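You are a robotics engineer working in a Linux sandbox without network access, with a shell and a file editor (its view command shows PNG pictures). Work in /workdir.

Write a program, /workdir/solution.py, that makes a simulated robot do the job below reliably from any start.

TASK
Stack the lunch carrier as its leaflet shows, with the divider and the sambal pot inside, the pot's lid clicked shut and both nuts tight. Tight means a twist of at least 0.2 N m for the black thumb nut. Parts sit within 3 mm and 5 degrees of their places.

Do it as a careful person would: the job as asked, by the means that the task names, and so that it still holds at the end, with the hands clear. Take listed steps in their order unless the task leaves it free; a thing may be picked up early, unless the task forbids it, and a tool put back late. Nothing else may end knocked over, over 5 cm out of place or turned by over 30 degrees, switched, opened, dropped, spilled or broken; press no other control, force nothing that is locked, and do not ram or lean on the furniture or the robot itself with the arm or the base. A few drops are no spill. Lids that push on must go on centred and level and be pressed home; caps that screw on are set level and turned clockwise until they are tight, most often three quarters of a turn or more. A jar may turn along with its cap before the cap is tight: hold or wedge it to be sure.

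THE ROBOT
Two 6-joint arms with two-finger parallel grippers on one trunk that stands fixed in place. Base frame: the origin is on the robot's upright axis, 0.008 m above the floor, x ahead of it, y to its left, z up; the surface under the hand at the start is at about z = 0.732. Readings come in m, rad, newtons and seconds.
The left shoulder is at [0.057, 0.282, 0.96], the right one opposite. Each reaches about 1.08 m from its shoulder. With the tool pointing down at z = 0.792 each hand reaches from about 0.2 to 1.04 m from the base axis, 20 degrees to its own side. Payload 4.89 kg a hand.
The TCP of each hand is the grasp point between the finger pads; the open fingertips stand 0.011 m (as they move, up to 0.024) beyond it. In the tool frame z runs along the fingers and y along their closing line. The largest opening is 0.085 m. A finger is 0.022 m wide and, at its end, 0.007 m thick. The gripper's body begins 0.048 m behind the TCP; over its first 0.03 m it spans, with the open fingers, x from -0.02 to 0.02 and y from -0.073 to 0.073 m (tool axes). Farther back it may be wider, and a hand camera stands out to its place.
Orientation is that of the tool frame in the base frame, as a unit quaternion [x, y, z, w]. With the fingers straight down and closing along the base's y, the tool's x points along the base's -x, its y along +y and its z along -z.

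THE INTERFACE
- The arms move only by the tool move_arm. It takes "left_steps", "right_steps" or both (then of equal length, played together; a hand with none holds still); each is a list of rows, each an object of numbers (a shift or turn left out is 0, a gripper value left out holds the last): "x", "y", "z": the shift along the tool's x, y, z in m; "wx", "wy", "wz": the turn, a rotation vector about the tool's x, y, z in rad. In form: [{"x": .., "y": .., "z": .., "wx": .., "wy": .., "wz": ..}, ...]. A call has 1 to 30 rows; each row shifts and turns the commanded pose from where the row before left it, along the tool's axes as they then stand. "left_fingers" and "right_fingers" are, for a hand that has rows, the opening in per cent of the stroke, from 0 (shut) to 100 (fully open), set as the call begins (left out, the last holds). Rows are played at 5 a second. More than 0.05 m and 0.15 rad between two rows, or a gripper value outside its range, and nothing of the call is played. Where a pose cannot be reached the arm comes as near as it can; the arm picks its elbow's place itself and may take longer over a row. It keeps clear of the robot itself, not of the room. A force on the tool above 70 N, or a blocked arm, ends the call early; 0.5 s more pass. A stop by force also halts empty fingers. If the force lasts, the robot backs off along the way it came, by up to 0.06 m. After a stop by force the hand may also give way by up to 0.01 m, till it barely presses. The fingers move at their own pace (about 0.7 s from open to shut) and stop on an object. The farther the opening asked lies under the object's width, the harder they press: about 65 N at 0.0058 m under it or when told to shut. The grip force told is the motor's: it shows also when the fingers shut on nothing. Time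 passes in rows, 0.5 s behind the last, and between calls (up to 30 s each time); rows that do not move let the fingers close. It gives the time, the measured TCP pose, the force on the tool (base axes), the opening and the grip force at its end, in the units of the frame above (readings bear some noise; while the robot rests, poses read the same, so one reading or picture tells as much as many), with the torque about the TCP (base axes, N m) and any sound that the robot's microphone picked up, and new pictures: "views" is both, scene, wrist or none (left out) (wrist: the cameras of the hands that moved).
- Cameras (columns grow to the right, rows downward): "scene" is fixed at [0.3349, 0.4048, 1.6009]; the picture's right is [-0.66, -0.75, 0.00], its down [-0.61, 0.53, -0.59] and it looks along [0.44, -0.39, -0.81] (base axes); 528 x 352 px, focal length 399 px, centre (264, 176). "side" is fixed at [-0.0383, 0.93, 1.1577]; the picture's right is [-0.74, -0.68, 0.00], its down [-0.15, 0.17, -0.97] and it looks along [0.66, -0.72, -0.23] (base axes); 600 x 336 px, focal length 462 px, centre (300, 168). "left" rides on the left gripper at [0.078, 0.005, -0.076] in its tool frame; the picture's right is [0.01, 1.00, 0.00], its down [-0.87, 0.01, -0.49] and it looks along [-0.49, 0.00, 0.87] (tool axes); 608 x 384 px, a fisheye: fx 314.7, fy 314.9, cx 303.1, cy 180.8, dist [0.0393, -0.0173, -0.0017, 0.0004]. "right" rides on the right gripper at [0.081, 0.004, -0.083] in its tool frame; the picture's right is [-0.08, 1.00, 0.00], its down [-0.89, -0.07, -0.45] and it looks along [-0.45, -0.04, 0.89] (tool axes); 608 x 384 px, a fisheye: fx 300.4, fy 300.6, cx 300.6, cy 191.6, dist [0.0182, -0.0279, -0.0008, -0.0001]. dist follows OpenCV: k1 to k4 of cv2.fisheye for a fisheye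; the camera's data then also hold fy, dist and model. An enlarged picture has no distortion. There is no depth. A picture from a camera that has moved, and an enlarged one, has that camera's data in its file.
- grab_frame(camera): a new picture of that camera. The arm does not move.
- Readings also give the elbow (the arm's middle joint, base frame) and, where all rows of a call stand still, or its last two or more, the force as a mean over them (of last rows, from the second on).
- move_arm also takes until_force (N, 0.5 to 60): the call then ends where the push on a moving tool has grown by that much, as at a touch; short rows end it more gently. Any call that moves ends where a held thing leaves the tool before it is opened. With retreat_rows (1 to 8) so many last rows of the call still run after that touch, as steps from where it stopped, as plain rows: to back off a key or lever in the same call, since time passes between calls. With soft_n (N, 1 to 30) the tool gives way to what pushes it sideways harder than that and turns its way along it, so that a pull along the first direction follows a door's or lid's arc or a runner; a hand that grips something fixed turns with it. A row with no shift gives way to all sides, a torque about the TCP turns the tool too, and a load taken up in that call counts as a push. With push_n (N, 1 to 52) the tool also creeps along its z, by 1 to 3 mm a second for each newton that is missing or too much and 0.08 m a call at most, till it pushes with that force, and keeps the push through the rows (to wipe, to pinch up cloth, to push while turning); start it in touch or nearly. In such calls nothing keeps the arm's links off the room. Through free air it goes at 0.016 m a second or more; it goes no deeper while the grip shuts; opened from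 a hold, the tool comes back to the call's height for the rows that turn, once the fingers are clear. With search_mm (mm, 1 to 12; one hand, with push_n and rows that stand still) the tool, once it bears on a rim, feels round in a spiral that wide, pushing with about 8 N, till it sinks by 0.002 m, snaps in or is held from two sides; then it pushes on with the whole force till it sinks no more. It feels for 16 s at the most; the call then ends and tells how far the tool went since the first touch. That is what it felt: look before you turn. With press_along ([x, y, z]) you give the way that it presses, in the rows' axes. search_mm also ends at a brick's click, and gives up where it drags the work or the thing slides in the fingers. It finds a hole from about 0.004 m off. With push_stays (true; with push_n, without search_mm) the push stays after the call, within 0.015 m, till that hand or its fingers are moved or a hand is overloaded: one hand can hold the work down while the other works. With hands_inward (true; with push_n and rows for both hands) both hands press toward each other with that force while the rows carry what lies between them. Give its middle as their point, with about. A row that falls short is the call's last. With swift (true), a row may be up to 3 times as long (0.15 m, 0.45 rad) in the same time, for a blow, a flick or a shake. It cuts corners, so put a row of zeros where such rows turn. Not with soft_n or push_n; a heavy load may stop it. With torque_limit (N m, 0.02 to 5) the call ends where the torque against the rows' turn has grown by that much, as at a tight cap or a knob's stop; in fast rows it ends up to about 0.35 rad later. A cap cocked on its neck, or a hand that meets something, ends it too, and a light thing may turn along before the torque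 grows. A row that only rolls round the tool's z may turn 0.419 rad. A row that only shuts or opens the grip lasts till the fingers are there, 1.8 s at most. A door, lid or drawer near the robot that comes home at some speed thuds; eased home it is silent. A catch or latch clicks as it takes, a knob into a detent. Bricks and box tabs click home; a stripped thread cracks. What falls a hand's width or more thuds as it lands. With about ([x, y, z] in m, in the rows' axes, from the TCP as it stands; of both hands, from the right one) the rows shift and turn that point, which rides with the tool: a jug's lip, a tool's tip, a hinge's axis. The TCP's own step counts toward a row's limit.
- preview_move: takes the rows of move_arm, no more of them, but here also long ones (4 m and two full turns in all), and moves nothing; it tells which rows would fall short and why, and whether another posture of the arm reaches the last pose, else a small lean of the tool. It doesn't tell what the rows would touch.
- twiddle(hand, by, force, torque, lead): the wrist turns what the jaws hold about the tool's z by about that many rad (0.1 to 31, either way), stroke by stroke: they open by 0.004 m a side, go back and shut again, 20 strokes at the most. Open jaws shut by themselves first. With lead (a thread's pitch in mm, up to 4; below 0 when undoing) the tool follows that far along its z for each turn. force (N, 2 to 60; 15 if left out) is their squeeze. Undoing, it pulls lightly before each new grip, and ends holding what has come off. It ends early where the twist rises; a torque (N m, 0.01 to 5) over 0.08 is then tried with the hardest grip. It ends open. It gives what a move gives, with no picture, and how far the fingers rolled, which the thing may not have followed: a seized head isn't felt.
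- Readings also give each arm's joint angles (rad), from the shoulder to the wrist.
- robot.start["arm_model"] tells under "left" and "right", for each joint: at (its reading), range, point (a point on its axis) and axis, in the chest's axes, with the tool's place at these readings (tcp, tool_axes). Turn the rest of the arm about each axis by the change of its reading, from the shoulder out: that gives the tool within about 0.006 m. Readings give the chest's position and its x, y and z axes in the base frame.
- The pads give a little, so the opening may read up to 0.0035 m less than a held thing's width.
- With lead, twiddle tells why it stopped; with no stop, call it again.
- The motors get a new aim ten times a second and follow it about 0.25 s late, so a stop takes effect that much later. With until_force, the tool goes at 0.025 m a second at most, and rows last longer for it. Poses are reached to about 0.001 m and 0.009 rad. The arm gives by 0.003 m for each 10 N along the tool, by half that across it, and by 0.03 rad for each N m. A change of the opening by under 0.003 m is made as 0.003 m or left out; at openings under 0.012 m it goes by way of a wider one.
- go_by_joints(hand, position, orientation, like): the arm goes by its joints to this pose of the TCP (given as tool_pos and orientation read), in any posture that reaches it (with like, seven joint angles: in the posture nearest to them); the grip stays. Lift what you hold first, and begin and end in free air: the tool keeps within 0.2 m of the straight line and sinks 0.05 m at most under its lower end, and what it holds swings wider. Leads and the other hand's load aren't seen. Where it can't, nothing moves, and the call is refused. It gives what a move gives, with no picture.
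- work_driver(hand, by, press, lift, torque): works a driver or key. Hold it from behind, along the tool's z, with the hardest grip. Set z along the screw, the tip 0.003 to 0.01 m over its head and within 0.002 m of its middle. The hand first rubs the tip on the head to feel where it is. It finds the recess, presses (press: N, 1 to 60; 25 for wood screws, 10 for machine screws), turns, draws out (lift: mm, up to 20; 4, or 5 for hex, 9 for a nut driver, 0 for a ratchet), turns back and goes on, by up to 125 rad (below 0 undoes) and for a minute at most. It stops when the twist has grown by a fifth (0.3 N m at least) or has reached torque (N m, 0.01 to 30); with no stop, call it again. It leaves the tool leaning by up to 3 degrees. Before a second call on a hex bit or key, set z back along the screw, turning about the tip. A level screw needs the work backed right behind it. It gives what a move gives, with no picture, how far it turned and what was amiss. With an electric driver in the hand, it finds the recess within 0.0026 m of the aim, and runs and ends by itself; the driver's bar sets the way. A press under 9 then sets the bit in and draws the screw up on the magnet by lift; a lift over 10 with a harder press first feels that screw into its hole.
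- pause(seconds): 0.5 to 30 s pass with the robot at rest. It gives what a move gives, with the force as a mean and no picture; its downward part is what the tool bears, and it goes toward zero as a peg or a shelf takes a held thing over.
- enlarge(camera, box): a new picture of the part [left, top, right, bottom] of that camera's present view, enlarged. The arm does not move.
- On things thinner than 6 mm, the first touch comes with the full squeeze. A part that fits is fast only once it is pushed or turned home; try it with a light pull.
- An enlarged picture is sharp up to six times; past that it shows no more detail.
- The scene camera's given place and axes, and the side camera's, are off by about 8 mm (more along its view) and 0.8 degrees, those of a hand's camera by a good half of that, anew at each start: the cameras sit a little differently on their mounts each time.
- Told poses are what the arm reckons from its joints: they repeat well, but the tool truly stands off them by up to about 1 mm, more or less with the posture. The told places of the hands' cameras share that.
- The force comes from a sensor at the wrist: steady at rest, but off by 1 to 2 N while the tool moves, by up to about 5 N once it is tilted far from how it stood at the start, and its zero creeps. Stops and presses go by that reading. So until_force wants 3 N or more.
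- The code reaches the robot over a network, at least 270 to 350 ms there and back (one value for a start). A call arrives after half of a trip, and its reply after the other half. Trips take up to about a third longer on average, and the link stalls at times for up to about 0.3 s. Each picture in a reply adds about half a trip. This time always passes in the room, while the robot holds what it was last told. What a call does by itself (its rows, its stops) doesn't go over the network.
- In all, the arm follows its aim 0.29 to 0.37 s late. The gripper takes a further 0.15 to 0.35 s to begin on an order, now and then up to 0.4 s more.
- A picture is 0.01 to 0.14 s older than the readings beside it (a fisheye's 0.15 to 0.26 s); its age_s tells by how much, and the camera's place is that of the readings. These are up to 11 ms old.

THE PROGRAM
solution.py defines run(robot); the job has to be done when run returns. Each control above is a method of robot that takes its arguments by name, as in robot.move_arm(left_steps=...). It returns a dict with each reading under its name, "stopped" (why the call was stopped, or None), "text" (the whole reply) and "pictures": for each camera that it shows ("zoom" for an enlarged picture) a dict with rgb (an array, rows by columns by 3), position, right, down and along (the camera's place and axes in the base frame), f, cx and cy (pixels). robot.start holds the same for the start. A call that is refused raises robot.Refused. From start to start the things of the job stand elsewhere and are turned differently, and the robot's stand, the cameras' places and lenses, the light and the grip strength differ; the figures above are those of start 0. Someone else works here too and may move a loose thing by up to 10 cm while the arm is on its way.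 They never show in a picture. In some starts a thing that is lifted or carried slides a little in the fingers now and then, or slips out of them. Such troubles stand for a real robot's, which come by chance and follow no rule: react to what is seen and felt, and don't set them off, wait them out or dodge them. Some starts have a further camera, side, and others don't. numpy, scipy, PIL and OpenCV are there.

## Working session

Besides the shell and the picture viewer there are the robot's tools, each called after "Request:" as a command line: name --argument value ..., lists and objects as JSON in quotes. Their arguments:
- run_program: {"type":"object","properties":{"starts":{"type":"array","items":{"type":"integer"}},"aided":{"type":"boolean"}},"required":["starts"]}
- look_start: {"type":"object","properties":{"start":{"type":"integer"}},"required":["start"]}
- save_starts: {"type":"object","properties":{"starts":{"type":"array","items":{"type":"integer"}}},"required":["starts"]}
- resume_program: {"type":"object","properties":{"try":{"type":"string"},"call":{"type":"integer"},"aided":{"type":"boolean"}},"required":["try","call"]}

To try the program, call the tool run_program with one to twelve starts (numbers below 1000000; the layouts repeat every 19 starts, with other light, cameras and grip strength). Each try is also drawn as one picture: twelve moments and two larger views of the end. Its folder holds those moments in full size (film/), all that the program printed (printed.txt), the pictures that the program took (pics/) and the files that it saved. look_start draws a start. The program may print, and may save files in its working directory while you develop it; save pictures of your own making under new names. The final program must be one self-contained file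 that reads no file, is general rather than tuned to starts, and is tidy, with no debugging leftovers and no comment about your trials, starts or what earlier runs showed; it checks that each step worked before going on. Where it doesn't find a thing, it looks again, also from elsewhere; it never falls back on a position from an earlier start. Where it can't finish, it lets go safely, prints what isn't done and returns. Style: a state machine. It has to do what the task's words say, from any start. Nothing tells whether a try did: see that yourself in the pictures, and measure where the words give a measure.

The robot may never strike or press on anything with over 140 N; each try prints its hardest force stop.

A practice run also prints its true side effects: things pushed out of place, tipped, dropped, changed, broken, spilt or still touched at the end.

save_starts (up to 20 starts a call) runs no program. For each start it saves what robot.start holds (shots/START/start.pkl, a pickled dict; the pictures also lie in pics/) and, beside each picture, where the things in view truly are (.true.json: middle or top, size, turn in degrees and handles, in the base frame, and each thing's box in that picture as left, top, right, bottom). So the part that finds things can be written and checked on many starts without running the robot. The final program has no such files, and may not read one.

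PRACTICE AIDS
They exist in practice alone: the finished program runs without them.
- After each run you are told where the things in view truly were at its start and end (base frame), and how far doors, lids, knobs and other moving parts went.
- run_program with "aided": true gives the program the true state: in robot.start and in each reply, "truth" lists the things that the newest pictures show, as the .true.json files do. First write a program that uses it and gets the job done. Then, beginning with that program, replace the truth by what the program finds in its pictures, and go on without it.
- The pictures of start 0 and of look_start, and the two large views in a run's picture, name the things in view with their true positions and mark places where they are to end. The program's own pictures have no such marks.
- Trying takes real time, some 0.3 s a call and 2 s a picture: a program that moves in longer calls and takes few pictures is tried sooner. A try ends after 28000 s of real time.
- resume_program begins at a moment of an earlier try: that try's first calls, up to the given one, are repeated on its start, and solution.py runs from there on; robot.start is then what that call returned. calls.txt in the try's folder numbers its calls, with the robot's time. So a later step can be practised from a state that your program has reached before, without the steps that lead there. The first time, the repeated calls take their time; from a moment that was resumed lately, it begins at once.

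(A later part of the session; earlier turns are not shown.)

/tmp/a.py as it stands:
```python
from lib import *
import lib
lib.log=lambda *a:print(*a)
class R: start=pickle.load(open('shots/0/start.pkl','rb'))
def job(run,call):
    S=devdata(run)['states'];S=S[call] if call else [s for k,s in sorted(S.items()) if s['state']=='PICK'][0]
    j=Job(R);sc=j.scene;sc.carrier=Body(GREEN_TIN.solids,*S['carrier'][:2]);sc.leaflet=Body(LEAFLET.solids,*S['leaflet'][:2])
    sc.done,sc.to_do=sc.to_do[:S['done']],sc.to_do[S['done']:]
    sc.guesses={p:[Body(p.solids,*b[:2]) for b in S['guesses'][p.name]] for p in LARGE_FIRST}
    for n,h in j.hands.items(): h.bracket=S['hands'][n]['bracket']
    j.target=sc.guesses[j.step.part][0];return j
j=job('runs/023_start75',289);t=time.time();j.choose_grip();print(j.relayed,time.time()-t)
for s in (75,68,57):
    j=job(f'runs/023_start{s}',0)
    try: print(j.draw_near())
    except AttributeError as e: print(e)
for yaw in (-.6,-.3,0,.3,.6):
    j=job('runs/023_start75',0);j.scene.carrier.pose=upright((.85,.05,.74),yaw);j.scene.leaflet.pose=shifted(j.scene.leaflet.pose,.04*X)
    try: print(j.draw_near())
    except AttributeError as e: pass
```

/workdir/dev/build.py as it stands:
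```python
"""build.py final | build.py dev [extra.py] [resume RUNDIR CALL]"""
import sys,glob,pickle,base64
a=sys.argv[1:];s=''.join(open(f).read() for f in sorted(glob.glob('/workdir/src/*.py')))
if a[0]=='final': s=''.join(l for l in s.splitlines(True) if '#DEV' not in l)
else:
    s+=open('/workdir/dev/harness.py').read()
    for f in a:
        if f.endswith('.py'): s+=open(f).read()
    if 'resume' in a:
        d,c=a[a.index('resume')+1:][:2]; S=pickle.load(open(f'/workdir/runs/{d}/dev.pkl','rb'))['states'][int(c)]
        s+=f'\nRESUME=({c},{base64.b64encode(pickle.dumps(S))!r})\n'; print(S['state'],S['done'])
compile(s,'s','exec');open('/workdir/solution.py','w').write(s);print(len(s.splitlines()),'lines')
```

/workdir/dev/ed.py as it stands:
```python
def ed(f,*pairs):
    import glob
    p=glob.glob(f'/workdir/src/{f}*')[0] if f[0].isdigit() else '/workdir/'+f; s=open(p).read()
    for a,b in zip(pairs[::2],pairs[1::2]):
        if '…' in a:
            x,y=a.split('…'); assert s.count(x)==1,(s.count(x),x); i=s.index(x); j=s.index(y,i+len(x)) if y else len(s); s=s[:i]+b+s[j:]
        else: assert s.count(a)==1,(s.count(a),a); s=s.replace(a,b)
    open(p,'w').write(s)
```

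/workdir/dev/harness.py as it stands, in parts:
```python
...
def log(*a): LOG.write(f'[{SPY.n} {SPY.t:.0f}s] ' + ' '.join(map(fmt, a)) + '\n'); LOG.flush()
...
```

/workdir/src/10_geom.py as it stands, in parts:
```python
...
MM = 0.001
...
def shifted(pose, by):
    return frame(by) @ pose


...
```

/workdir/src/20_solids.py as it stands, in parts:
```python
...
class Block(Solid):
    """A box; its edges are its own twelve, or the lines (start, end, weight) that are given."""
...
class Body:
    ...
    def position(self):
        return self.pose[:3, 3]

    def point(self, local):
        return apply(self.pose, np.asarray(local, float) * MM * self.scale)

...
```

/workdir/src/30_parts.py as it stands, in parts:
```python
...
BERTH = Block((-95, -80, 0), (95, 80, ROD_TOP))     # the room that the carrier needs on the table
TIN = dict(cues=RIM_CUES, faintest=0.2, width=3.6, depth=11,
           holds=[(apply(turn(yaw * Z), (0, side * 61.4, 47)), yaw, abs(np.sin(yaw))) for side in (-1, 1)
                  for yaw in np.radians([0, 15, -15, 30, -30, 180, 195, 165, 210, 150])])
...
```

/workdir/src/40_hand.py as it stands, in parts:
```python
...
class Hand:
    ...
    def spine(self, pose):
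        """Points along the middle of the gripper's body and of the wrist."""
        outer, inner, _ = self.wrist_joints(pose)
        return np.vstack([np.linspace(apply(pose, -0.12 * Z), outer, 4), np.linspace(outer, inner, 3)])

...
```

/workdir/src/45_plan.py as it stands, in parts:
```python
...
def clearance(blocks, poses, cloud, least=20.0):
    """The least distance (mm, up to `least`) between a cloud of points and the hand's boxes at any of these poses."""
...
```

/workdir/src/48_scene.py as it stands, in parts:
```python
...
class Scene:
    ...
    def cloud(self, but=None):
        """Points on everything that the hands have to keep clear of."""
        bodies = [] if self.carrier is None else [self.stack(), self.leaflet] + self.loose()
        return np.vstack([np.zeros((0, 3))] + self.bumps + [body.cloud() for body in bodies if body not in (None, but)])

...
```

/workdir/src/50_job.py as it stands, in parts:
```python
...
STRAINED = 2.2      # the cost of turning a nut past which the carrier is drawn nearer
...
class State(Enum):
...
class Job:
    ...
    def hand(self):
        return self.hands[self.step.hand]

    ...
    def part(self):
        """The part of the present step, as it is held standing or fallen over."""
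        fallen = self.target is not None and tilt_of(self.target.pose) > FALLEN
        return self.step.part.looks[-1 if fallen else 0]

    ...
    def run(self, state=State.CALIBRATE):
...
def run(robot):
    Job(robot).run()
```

```bash
cd /workdir && . dev/env && python - <<'E'
from ed import ed
ed('10','from scipy.spatial.transform','from scipy.spatial import KDTree\nfrom scipy.spatial.transform',
'def circle_of(','''def nearness(points, cloud):
    """The least distance between two sets of points."""
    return np.min(KDTree(cloud).query(points)[0])


def circle_of(''')
ed('30','BERTH = Block((-95…TIN = dict','')
ed('45','''    near = np.vstack([cloud[np.linalg.norm(cloud - body.position…    way = max(''','''
    def room(way):
        return min(nearness(points + way, cloud), 0.04)

''',
'''        apart = np.linalg.norm(hand.spine(pose)[:, None] - spine, axis=2).min()
''','''        apart = nearness(hand.spine(pose), spine)
''')
ed('48','np.linalg.norm(cloud - place, axis=1).min() > room','nearness(place, cloud) > room',
'np.linalg.norm(others - body.point(part.middle)[:2], axis=1).min() < 10 * MM','nearness(body.point(part.middle)[:2], others) < 10 * MM')
ed('50','STRAINED = 2.2','STRAINED = 2.0','if clearance([BERTH], [shifted(tin.pose, -by * X)], cloud) > 0]','if nearness(tin.cloud() - by * X, cloud) > 0.02]')
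E
python /tmp/a.py 2>&1 | head -9
cat > dev/x_relay.py <<'E'
def EXPERIMENT(job, state):
    global STRAINED, STOP
    import os
    n = int(os.getcwd().split('start')[-1].split('/')[0]) if 'start' in os.getcwd() else -1
    x = SPY.start['left_tool_pos']; log('cwd', os.getcwd(), x)
    seen = set()
    def stop(job, state):
        global RELAY, STRAINED
        RELAY = 1.5
        c = job.scene.carrier
        if state is State.DRAW_NEAR:
            job.force = c.position[0] < .76
            if c.position[0] > .8 and c.position[1] > .04 and int(SPY.start['pictures']['scene']['rgb'].sum()) % 2: STRAINED = 99; log('no drawing')
        if state is State.PICK and job.force and len(job.scene.done) not in seen:
            seen.add(len(job.scene.done)); RELAY = -5
    STOP = stop
    job.run(state)
E
python dev/build.py dev dev/x_relay.py
```

```text
relay inf 0.12548951586571738
grip 0.12548951586571738 [0.   0.   0.5  0.06 0.74 0.  ]
True 2.1096904277801514
turning (np.float64(2.15040924333098), 'left') [array([-0.03, -0.  , -0.  ])]
tin grip 0.6252523893318539 (array([-30.7 ,  53.17,  59.28]), np.float64(0.8233333046447446), np.float64(2.107342433887993e-08))
type object 'R' has no attribute 'move_arm'
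turning (np.float64(2.428571428571429), 'right') [array([-0.03, -0.  , -0.  ])]
tin grip 0.5567887943857126 (array([-30.7 ,  53.17,  59.67]), np.float64(-0.3647024036311128), np.float64(0.0))
type object 'R' has no attribute 'move_arm'
2344 lines
```

Request:
run_program --starts '[94,113,132,87,77,64,65]' --aided true

```text
start 94: the program ran to its end; ended at 1562 s after 677 calls; force stops 0; side effects: none; picture: runs/024_start94/film.png
truly, at the start (base frame, m): green tin middle [0.813, 0.059, 0.837], turned -163.0 degrees; blue divider middle [0.922, -0.31, 0.773], turned 105.0 degrees; yellow tin middle [0.776, 0.327, 0.781], turned 154.0 degrees; sambal pot middle [0.604, 0.066, 0.756], turned -15.0 degrees; red tin middle [0.569, 0.29, 0.781], turned 62.0 degrees; green lid middle [0.907, -0.178, 0.764], turned 64.0 degrees; carrying handle middle [0.703, -0.167, 0.78], turned -169.0 degrees; orange lid middle [0.71, -0.257, 0.756], turned -44.0 degrees; black thumb nut middle [0.646, -0.348, 0.747], turned -35.0 degrees; black thumb nut middle [0.792, -0.357, 0.758], turned -143.0 degrees; tin board middle [0.706, 0.279, 0.745], turned -72.0 degrees; lid board middle [0.834, -0.236, 0.752], turned -73.0 degrees; checked tea towel middle [0.687, 0.579, 0.762], its own corners [[0.652, 0.647, 0.74], [0.767, 0.653, 0.74], [0.695, 0.519, 0.74], [0.554, 0.539, 0.74]], 21% lying open
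truly, at the end (base frame, m): green tin middle [0.813, 0.057, 0.837], turned -165.0 degrees; blue divider middle [0.813, 0.057, 0.766], turned -165.0 degrees; yellow tin middle [0.814, 0.058, 0.823], turned -165.0 degrees; sambal pot middle [0.814, 0.058, 0.817], turned -19.0 degrees; red tin middle [0.813, 0.057, 0.878], turned 15.0 degrees; green lid middle [0.813, 0.057, 0.917], turned 14.0 degrees; carrying handle middle [0.813, 0.057, 0.942], turned -166.0 degrees; orange lid middle [0.814, 0.058, 0.833], turned -50.0 degrees; black thumb nut middle [0.736, 0.037, 0.924], turned 102.0 degrees; black thumb nut middle [0.89, 0.078, 0.925], turned -172.0 degrees; checked tea towel middle [0.687, 0.579, 0.762], its own corners [[0.652, 0.647, 0.74], [0.767, 0.653, 0.74], [0.695, 0.519, 0.74], [0.554, 0.539, 0.74]], 21% lying open; tin board middle [0.706, 0.279, 0.745], turned -72.0 degrees

start 113: the program ran to its end; ended at 1441 s after 618 calls; force stops 0; side effects: none; picture: runs/024_start113/film.png
truly, at the start (base frame, m): green tin middle [0.813, 0.059, 0.837], turned -163.0 degrees; blue divider middle [0.922, -0.31, 0.773], turned 105.0 degrees; yellow tin middle [0.776, 0.327, 0.781], turned 154.0 degrees; sambal pot middle [0.604, 0.066, 0.756], turned -15.0 degrees; red tin middle [0.569, 0.29, 0.781], turned 62.0 degrees; green lid middle [0.907, -0.178, 0.764], turned 64.0 degrees; carrying handle middle [0.703, -0.167, 0.78], turned -169.0 degrees; orange lid middle [0.71, -0.257, 0.756], turned -44.0 degrees; black thumb nut middle [0.646, -0.348, 0.747], turned -35.0 degrees; black thumb nut middle [0.792, -0.357, 0.758], turned -143.0 degrees; tin board middle [0.706, 0.279, 0.745], turned -72.0 degrees; checked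 tea towel middle [0.687, 0.579, 0.762], its own corners [[0.652, 0.647, 0.74], [0.767, 0.653, 0.74], [0.695, 0.519, 0.74], [0.554, 0.539, 0.74]], 21% lying open; lid board middle [0.834, -0.236, 0.752], turned -73.0 degrees
truly, at the end (base frame, m): green tin middle [0.782, 0.058, 0.837], turned -166.0 degrees; blue divider middle [0.783, 0.057, 0.766], turned 14.0 degrees; yellow tin middle [0.783, 0.058, 0.823], turned -166.0 degrees; sambal pot middle [0.783, 0.058, 0.817], turned -20.0 degrees; red tin middle [0.782, 0.058, 0.878], turned 14.0 degrees; green lid middle [0.783, 0.059, 0.917], turned 14.0 degrees; carrying handle middle [0.782, 0.058, 0.942], turned -167.0 degrees; orange lid middle [0.783, 0.058, 0.833], turned -51.0 degrees; black thumb nut middle [0.86, 0.078, 0.925], turned -55.0 degrees; black thumb nut middle [0.705, 0.039, 0.924], turned -18.0 degrees; checked tea towel middle [0.687, 0.579, 0.762], its own corners [[0.652, 0.647, 0.74], [0.767, 0.653, 0.74], [0.695, 0.519, 0.74], [0.554, 0.539, 0.74]], 21% lying open; tin board middle [0.706, 0.279, 0.745], turned -72.0 degrees
find_part: the orange lid isn't where it was seen
carry: the right arm was stopped in row 3 (right hand): the held thing left the tool; the commanded pose is now the measured one

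start 132: the program ran to its end; ended at 1619 s after 714 calls; force stops 0; side effects: none; picture: runs/024_start132/film.png
truly, at the start (base frame, m): green tin middle [0.813, 0.059, 0.837], turned -163.0 degrees; blue divider middle [0.922, -0.31, 0.773], turned 105.0 degrees; yellow tin middle [0.776, 0.327, 0.781], turned 154.0 degrees; sambal pot middle [0.604, 0.066, 0.756], turned -15.0 degrees; red tin middle [0.569, 0.29, 0.781], turned 62.0 degrees; green lid middle [0.907, -0.178, 0.764], turned 64.0 degrees; carrying handle middle [0.703, -0.167, 0.78], turned -169.0 degrees; orange lid middle [0.71, -0.257, 0.756], turned -44.0 degrees; black thumb nut middle [0.646, -0.348, 0.747], turned -35.0 degrees; black thumb nut middle [0.792, -0.357, 0.758], turned -143.0 degrees; tin board middle [0.706, 0.279, 0.745], turned -72.0 degrees; lid board middle [0.834, -0.236, 0.752], turned -73.0 degrees
truly, at the end (base frame, m): green tin middle [0.814, 0.06, 0.837], turned -167.0 degrees; blue divider middle [0.814, 0.06, 0.766], turned -166.0 degrees; yellow tin middle [0.814, 0.06, 0.823], turned -167.0 degrees; sambal pot middle [0.814, 0.06, 0.817], turned -30.0 degrees; red tin middle [0.814, 0.059, 0.878], turned 13.0 degrees; green lid middle [0.814, 0.06, 0.917], turned 13.0 degrees; carrying handle middle [0.814, 0.059, 0.942], turned -167.0 degrees; orange lid middle [0.814, 0.06, 0.833], turned -71.0 degrees; black thumb nut middle [0.736, 0.041, 0.924], turned 78.0 degrees; black thumb nut middle [0.891, 0.078, 0.925], turned -174.0 degrees; checked tea towel middle [0.687, 0.579, 0.762], its own corners [[0.652, 0.647, 0.74], [0.767, 0.653, 0.74], [0.695, 0.519, 0.74], [0.554, 0.539, 0.74]], 21% lying open; tin board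 middle [0.706, 0.279, 0.745], turned -72.0 degrees

start 87: the program ran to its end; ended at 1376 s after 617 calls; force stops 0; side effects: none; picture: runs/024_start87/film.png
truly, at the start (base frame, m): green tin middle [0.83, -0.03, 0.842], turned -51.0 degrees; blue divider middle [0.974, -0.34, 0.779], turned 112.0 degrees; yellow tin middle [0.81, 0.316, 0.786], turned 159.0 degrees; sambal pot middle [0.679, -0.007, 0.763], turned 21.0 degrees; red tin middle [0.62, 0.189, 0.786], turned -153.0 degrees; green lid middle [0.946, -0.236, 0.77], turned -21.0 degrees; carrying handle middle [0.832, -0.255, 0.786], turned 112.0 degrees; orange lid middle [0.772, -0.272, 0.763], turned 20.0 degrees; black thumb nut middle [0.856, -0.375, 0.765], turned 52.0 degrees; black thumb nut middle [0.714, -0.347, 0.754], turned 157.0 degrees; tin board middle [0.741, 0.227, 0.751], turned -73.0 degrees; checked tea towel middle [0.672, 0.524, 0.769], its own corners [[0.632, 0.589, 0.747], [0.746, 0.605, 0.747], [0.686, 0.465, 0.747], [0.543, 0.473, 0.747]], 21% lying open; lid board middle [0.879, -0.273, 0.759], turned -75.0 degrees
truly, at the end (base frame, m): green tin middle [0.803, -0.033, 0.842], turned -54.0 degrees; blue divider middle [0.804, -0.032, 0.773], turned 126.0 degrees; yellow tin middle [0.802, -0.032, 0.829], turned 126.0 degrees; sambal pot middle [0.802, -0.032, 0.823], turned 17.0 degrees; red tin middle [0.803, -0.033, 0.883], turned 125.0 degrees; green lid middle [0.803, -0.034, 0.92], turned -55.0 degrees; carrying handle middle [0.804, -0.033, 0.945], turned 125.0 degrees; orange lid middle [0.802, -0.032, 0.838], turned 14.0 degrees; black thumb nut middle [0.758, 0.03, 0.928], turned -143.0 degrees; black thumb nut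 middle [0.848, -0.097, 0.928], turned 99.0 degrees; checked tea towel middle [0.672, 0.524, 0.769], its own corners [[0.632, 0.589, 0.747], [0.746, 0.605, 0.747], [0.686, 0.465, 0.747], [0.543, 0.473, 0.747]], 21% lying open
find_part: the red tin isn't where it was seen
pick: the fingers missed the thumb nut
find_part: the thumb nut isn't where it was seen

start 77: the program ran to its end; ended at 1804 s after 804 calls; force stops 0; side effects: none; picture: runs/024_start77/film.png
truly, at the start (base frame, m): green tin middle [0.626, 0.101, 0.836], turned -99.0 degrees; blue divider middle [0.77, -0.272, 0.778], turned 100.0 degrees; yellow tin middle [0.498, 0.371, 0.785], turned -137.0 degrees; sambal pot middle [0.479, -0.011, 0.762], turned -71.0 degrees; red tin middle [0.679, 0.424, 0.785], turned -80.0 degrees; green lid middle [0.743, -0.103, 0.769], turned -49.0 degrees; carrying handle middle [0.613, -0.126, 0.784], turned -75.0 degrees; orange lid middle [0.638, -0.283, 0.763], turned 79.0 degrees; black thumb nut middle [0.463, -0.265, 0.754], turned 103.0 degrees; black thumb nut middle [0.463, -0.21, 0.754], turned 103.0 degrees; tin board middle [0.603, 0.386, 0.752], turned -79.0 degrees; lid board middle [0.669, -0.166, 0.759], turned -75.0 degrees; checked tea towel middle [0.603, 0.671, 0.77], its own corners [[0.576, 0.743, 0.748], [0.691, 0.737, 0.748], [0.606, 0.61, 0.748], [0.467, 0.644, 0.748]], 21% lying open
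truly, at the end (base frame, m): green tin middle [0.626, 0.101, 0.836], turned -101.0 degrees; blue divider middle [0.626, 0.101, 0.772], turned -101.0 degrees; yellow tin middle [0.626, 0.102, 0.824], turned -101.0 degrees; sambal pot middle [0.626, 0.101, 0.818], turned -52.0 degrees; red tin middle [0.627, 0.101, 0.874], turned -101.0 degrees; green lid middle [0.627, 0.102, 0.909], turned -101.0 degrees; carrying handle middle [0.627, 0.101, 0.932], turned 79.0 degrees; orange lid middle [0.626, 0.101, 0.832], turned 104.0 degrees; black thumb nut middle [0.612, 0.03, 0.916], turned -129.0 degrees; black thumb nut middle [0.64, 0.173, 0.916], turned 58.0 degrees; tin board middle [0.603, 0.386, 0.752], turned -79.0 degrees; checked tea towel middle [0.603, 0.671, 0.77], its own corners [[0.576, 0.743, 0.748], [0.691, 0.737, 0.748], [0.606, 0.61, 0.748], [0.467, 0.644, 0.748]], 21% lying open; lid board middle [0.669, -0.166, 0.759], turned -75.0 degrees
inspect: the left arm was stopped in row 8 (left hand): the held thing left the tool; the commanded pose is now the measured one
lift: the divider has to be righted
pick: the orange lid has been moved

start 64: the program ran to its end; ended at 1600 s after 697 calls; force stops 0; side effects: none; picture: runs/024_start64/film.png
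truly, at the start (base frame, m): green tin middle [0.668, 0.025, 0.833], turned -98.0 degrees; blue divider middle [0.813, -0.324, 0.768], turned -79.0 degrees; yellow tin middle [0.735, 0.327, 0.775], turned 153.0 degrees; sambal pot middle [0.57, -0.048, 0.751], turned -127.0 degrees; red tin middle [0.548, 0.253, 0.775], turned -31.0 degrees; green lid middle [0.785, -0.18, 0.759], turned 93.0 degrees; carrying handle middle [0.557, -0.177, 0.772], turned 40.0 degrees; orange lid middle [0.709, -0.315, 0.752], turned 179.0 degrees; black thumb nut middle [0.592, -0.29, 0.753], turned -149.0 degrees; black thumb nut middle [0.512, -0.321, 0.743], turned -36.0 degrees; tin board middle [0.678, 0.276, 0.739], turned -71.0 degrees; lid board middle [0.716, -0.222, 0.747], turned -78.0 degrees; checked tea towel middle [0.703, 0.586, 0.757], its own corners [[0.679, 0.659, 0.736], [0.794, 0.647, 0.736], [0.702, 0.525, 0.736], [0.566, 0.566, 0.736]], 21% lying open
truly, at the end (base frame, m): green tin middle [0.669, 0.025, 0.833], turned -100.0 degrees; blue divider middle [0.67, 0.025, 0.762], turned -100.0 degrees; yellow tin middle [0.669, 0.025, 0.819], turned 79.0 degrees; sambal pot middle [0.67, 0.025, 0.813], turned -107.0 degrees; red tin middle [0.669, 0.025, 0.874], turned 79.0 degrees; green lid middle [0.669, 0.025, 0.913], turned 79.0 degrees; carrying handle middle [0.67, 0.025, 0.938], turned 79.0 degrees; orange lid middle [0.67, 0.025, 0.829], turned -151.0 degrees; black thumb nut middle [0.655, -0.053, 0.92], turned -72.0 degrees; black thumb nut middle [0.684, 0.104, 0.921], turned -122.0 degrees; checked tea towel middle [0.703, 0.586, 0.757], its own corners [[0.679, 0.659, 0.736], [0.794, 0.647, 0.736], [0.702, 0.525, 0.736], [0.566, 0.566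, 0.736]], 21% lying open; tin board middle [0.678, 0.276, 0.739], turned -71.0 degrees; lid board middle [0.717, -0.222, 0.747], turned -79.0 degrees
lift: the yellow tin isn't in the fingers as it should be
align: the yellow tin has slid in the fingers
pick: the fingers missed the orange lid
find_part: the orange lid isn't where it was seen

start 65: the program ran to its end; ended at 1580 s after 678 calls; force stops 0; side effects: none; picture: runs/024_start65/film.png
truly, at the start (base frame, m): green tin middle [0.727, 0.029, 0.832], turned 25.0 degrees; blue divider middle [0.813, -0.262, 0.775], turned 95.0 degrees; yellow tin middle [0.706, 0.33, 0.783], turned 172.0 degrees; sambal pot middle [0.578, 0.06, 0.759], turned 151.0 degrees; red tin middle [0.509, 0.284, 0.783], turned 134.0 degrees; green lid middle [0.805, -0.166, 0.766], turned 13.0 degrees; carrying handle middle [0.669, -0.167, 0.781], turned 102.0 degrees; orange lid middle [0.621, -0.237, 0.76], turned 49.0 degrees; black thumb nut middle [0.68, -0.273, 0.761], turned -13.0 degrees; black thumb nut middle [0.599, -0.29, 0.752], turned -6.0 degrees; lid board middle [0.739, -0.199, 0.756], turned -74.0 degrees; tin board middle [0.628, 0.297, 0.75], turned -82.0 degrees; lunch carrier leaflet middle [0.961, 0.092, 0.877], turned -82.0 degrees
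truly, at the end (base frame, m): green tin middle [0.727, 0.029, 0.832], turned 22.0 degrees; blue divider middle [0.727, 0.03, 0.769], turned 22.0 degrees; yellow tin middle [0.727, 0.029, 0.82], turned -158.0 degrees; sambal pot middle [0.727, 0.03, 0.814], turned 113.0 degrees; red tin middle [0.728, 0.03, 0.869], turned -159.0 degrees; green lid middle [0.728, 0.029, 0.903], turned 22.0 degrees; carrying handle middle [0.727, 0.029, 0.926], turned -159.0 degrees; orange lid middle [0.727, 0.03, 0.828], turned 50.0 degrees; black thumb nut middle [0.661, 0.003, 0.91], turned 83.0 degrees; black thumb nut middle [0.793, 0.056, 0.91], turned -64.0 degrees; checked tea towel middle [0.63, 0.603, 0.767], its own corners [[0.597, 0.672, 0.746], [0.713, 0.674, 0.746], [0.636, 0.542, 0.746], [0.496, 0.567, 0.746]], 21% lying open; tin board middle [0.628, 0.297, 0.75], turned -82.0 degrees; lid board middle [0.739, -0.199, 0.756], turned -74.0 degrees
```

```bash
cd /workdir && . dev/env && cp -r src keep/src_024; for s in 94 113 132 87 77 64 65; do echo $s $(grep -c '= PASS_ON' runs/024_start$s/log.txt) $(grep -h ' relay \|no drawing' runs/024_start$s/log.txt | cut -d']' -f2 | tr '\n' ';' | cut -c1-100); done; python dev/sm.py 23 | cut -c1-200; python dev/sm.py 24 | cut -c1-200
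```

```text
94 0 no drawing;
113 0
132 1 no drawing; relay 2.00 0.13;
87 1 relay 2.61 1.03;
77 9 relay 0.27 0.28; relay 0.15 0.19; relay 0.75 0.75; relay 0.41 0.41; relay 0.24 0.90; relay 0.03 0.0
64 7 relay 0.15 inf; relay 0.14 0.76; relay 0.61 0.61; relay 0.31 0.31; relay 0.14 0.16; relay 0.00 0.00
65 9 relay 0.35 0.35; relay 0.01 0.01; relay 0.79 0.79; relay 0.43 0.43; relay 0.05 0.09; relay 0.18 0.2
divider | min m: carrier 0.69 leaflet 0.70 part 0.63 near 0.79 load 0.56 inspect 0.57 stack 0.68 host 0.70 check 0.19
    h [-0.9, -0.7, -0.4, -0.1, 0.2, 0.5, 0.8, 1.6, 1.6, 5.1, 6.1, 14.5] xy max 4.1 z -4.6..5.2 tilt max 118 n 15
yellow tin | min m: part 0.66 near 0.63 load 0.58 stack 0.52 host 0.67 check 0.63
    h [-1.5, -1.3, -0.8, -0.8, -0.8, -0.8, -0.7, -0.7, -0.6, -0.5, -0.1] xy max 0.8 z -0.7..0.3 tilt max 13 n 11
sambal pot | min m: part 0.74 near 0.74 load 0.65 stack 0.48 host 0.69 check 0.57
    h [-0.0, 0.0, 0.2, 0.3, 0.4, 0.5, 0.6, 0.6, 0.7, 0.8, 0.9] xy max 1.1 z -0.2..1.1 tilt max 23 n 11
orange lid | min m: part 0.82 near 0.00 load 0.86 stack 0.39 host 0.57 check 0.53
    h [0.7, 1.4, 1.5, 1.5, 1.7, 1.9, 1.9, 2.1, 2.1, 2.2, 2.2] xy max 1.2 z -17.0..2.6 tilt max 24 n 23
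red tin | min m: part 0.71 near 0.72 load 0.66 stack 0.52 host 0.62 check 0.72
    h [-3.5, -2.6, -2.3, -2.3, -2.1, -2.1, -2.0, -1.8, -1.6, -1.6, -1.6] xy max 0.7 z -0.1..0.3 tilt max 9 n 11
green lid | min m: part 0.61 near 0.60 load 0.37 stack 0.47 host 0.61 check 0.31
    h [-1.1, -1.0, -0.8, -0.7, -0.7, -0.6, -0.6, -0.5, -0.5, -0.4, -0.4] xy max 0.6 z -2.2..0.7 tilt max 8 n 14
handle | min m: part 0.20 near 0.73 load 0.67 stack 0.45 host 0.63 check 0.19
    h [-0.4, -0.2, 0.0, 0.1, 0.1, 0.1, 0.2, 0.3, 0.3, 0.4, 0.5] xy max 4.4 z -3.9..0.2 tilt max 45 n 12
thumb nut | min m: part 0.00 near 0.79 load 0.59 stack 0.42 host 0.56 check 0.18
    h [4.5, 5.4, 7.6, 16.4, 18.0, 19.2, 38] xy max 2.2 z -1.9..8.0 tilt max 57 n 84
divider | min m: carrier 0.69 leaflet 0.74 part 0.70 near 0.69 load 0.61 inspect 0.56 stack 0.71 host 0.73 check 0.22
    h [-1.1, -0.5, -0.4, 0.1, 0.6, 4.7, 5.2] xy max 0.4 z -2.9..1.3 tilt max 48 n 8
yellow tin | min m: part 0.70 near 0.66 load 0.44 stack 0.55 host 0.75 check 0.74
    h [-0.8, -0.4, -0.4, -0.3, -0.2, -0.0, 0.6] xy max 0.5 z -0.1..0.8 tilt max 5 n 7
sambal pot | min m: part 0.73 near 0.71 load 0.66 stack 0.55 host 0.66 check 0.59
    h [0.4, 0.4, 0.4, 0.5, 0.5, 0.5, 0.8] xy max 1.0 z 0.2..0.9 tilt max 19 n 7
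orange lid | min m: part 0.20 stack 0.47 check 0.50 near 0.00 load 0.86 host 0.63
    h [1.2, 1.4, 1.4, 1.5, 1.5, 1.6, 2.2] xy max 2.4 z -16.9..2.1 tilt max 143 n 17
red tin | min m: part 0.68 near 0.64 load 0.59 stack 0.56 host 0.71 check 0.13
    h [-2.0, -1.9, -1.6, -1.6, -1.1, -0.8, -0.5] xy max 2.3 z -0.2..1.8 tilt max 57 n 8
green lid | min m: part 0.56 near 0.47 load 0.56 stack 0.52 host 0.65 check 0.60
    h [-1.3, -1.0, -0.9, -0.7, -0.6, -0.3, -0.2] xy max 0.4 z -0.4..0.3 tilt max 6 n 7
handle | min m: part 0.13 near 0.75 load 0.68 stack 0.48 host 0.63 check 0.69
    h [-0.3, -0.1, -0.1, 0.0, 0.4, 0.5, 0.6] xy max 0.3 z -0.2..0.3 tilt max 3 n 7
thumb nut | min m: part 0.00 near 0.79 load 0.56 stack 0.44 check 0.17 host 0.51
    h [5.0, 5.8, 7.9, 16.3, 16.5, 17.3, 25] xy max 2.0 z -1.3..8.0 tilt max 53 n 58
```

```bash
cd /workdir && . dev/env && python dev/build.py final && python dev/unused.py | grep -v 'top '; grep -n '.\{121,\}' solution.py; grep -n -i 'log(\|note(\|open(\|truth\|trial\|pickle\|DEV' solution.py | grep -v np.log; grep -n '#' solution.py | grep -v -- '-----' | sed 's/.*#//' 
```

```text
2220 lines
own_edges {'eye'}
attrs set()
837:    trials = [(base, scale) for base in bases for scale in scales]
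839:    for base, scale in trials:
847:        trial, j, i = np.unravel_index(np.argmax(maps), maps.shape)
848:        base, scale = trials[trial]
850:        found.append(Body(part.solids, upright(place, yaws[turns[trial][j, i]]) @ part.stance_at(scale), scale))
851:        found[-1].match = float(maps[trial, j, i])
 N m: the twist of a nut that has come down on the handle
 twists (N m), and after how many nudges that bear them a nut is tight
 Colour measures as weights of log red, green and blue; their differences ignore exposure and colour cast.
 its solids, but for the ears
 colour measure, a clear difference, pairs of points (more, less)
 the solids that show how a round core is turned
 the range of its enamel's hue
 the least fit of its cues that is worth a closer look
 by how much its height may be misjudged when it is in its place
 middle of the grip, the hand's yaw, and a cost
 between the pads
 by how much the opening asked may lie under that, gentlest first
 how far the fingertips go past the middle of the grip
 by how much the fingers open wider than that width
 how it lies on the table
 how it looks and is held when it has fallen over
 The lower and the upper loose tin in the leaflet's picture of the finished stack.
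 where the part belongs, from under the middle of the green tin
 the height over its seat at which it meets what takes it
 the solids that take it
 how far over its seat it may rest until it is pressed or screwed home
 or, for a nut that is on its rod already, "start" or "tighten"
 how far over its seat the part was seen after this step
 rad: the tilt past which a part has to be righted before it can be used
 how far out a wrist goes without need; the right one is near a wall
 what it holds, as a body in the tool's axes
 mm by which the fingers open wider than what they let go
 the straight last part of the way to a grip
 points at which a finger has met something unforeseen
 the share of its edges that a thing has to show to be recognised,
 the share that will do for a part where it is expected,
 and for the whole stack, many of whose edges are faint
 setbacks in one step before the job is given up
 mm over its seat from which on a nut may come down at any stroke
 mm of thread past its seat after which a nut is taken to be turning idly
 what it costs, in the planners' terms, to set a part down for the other hand
 the cost of turning a nut past which the carrier is drawn nearer
 rad: the steps in which a nut is tightened
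 ---- moves and looks that several states use
 its ends are hidden in the slots
 ---- states
```

```bash
cd /workdir && . dev/env && sed -i 's/\btrials\b/variants/g; s/\btrial\b/variant/g' src/35_find.py && python dev/build.py final && grep -n '.\{121,\}' solution.py; cp -r src keep/src_025; cp solution.py keep/final_025.py
```

```text
2220 lines
```

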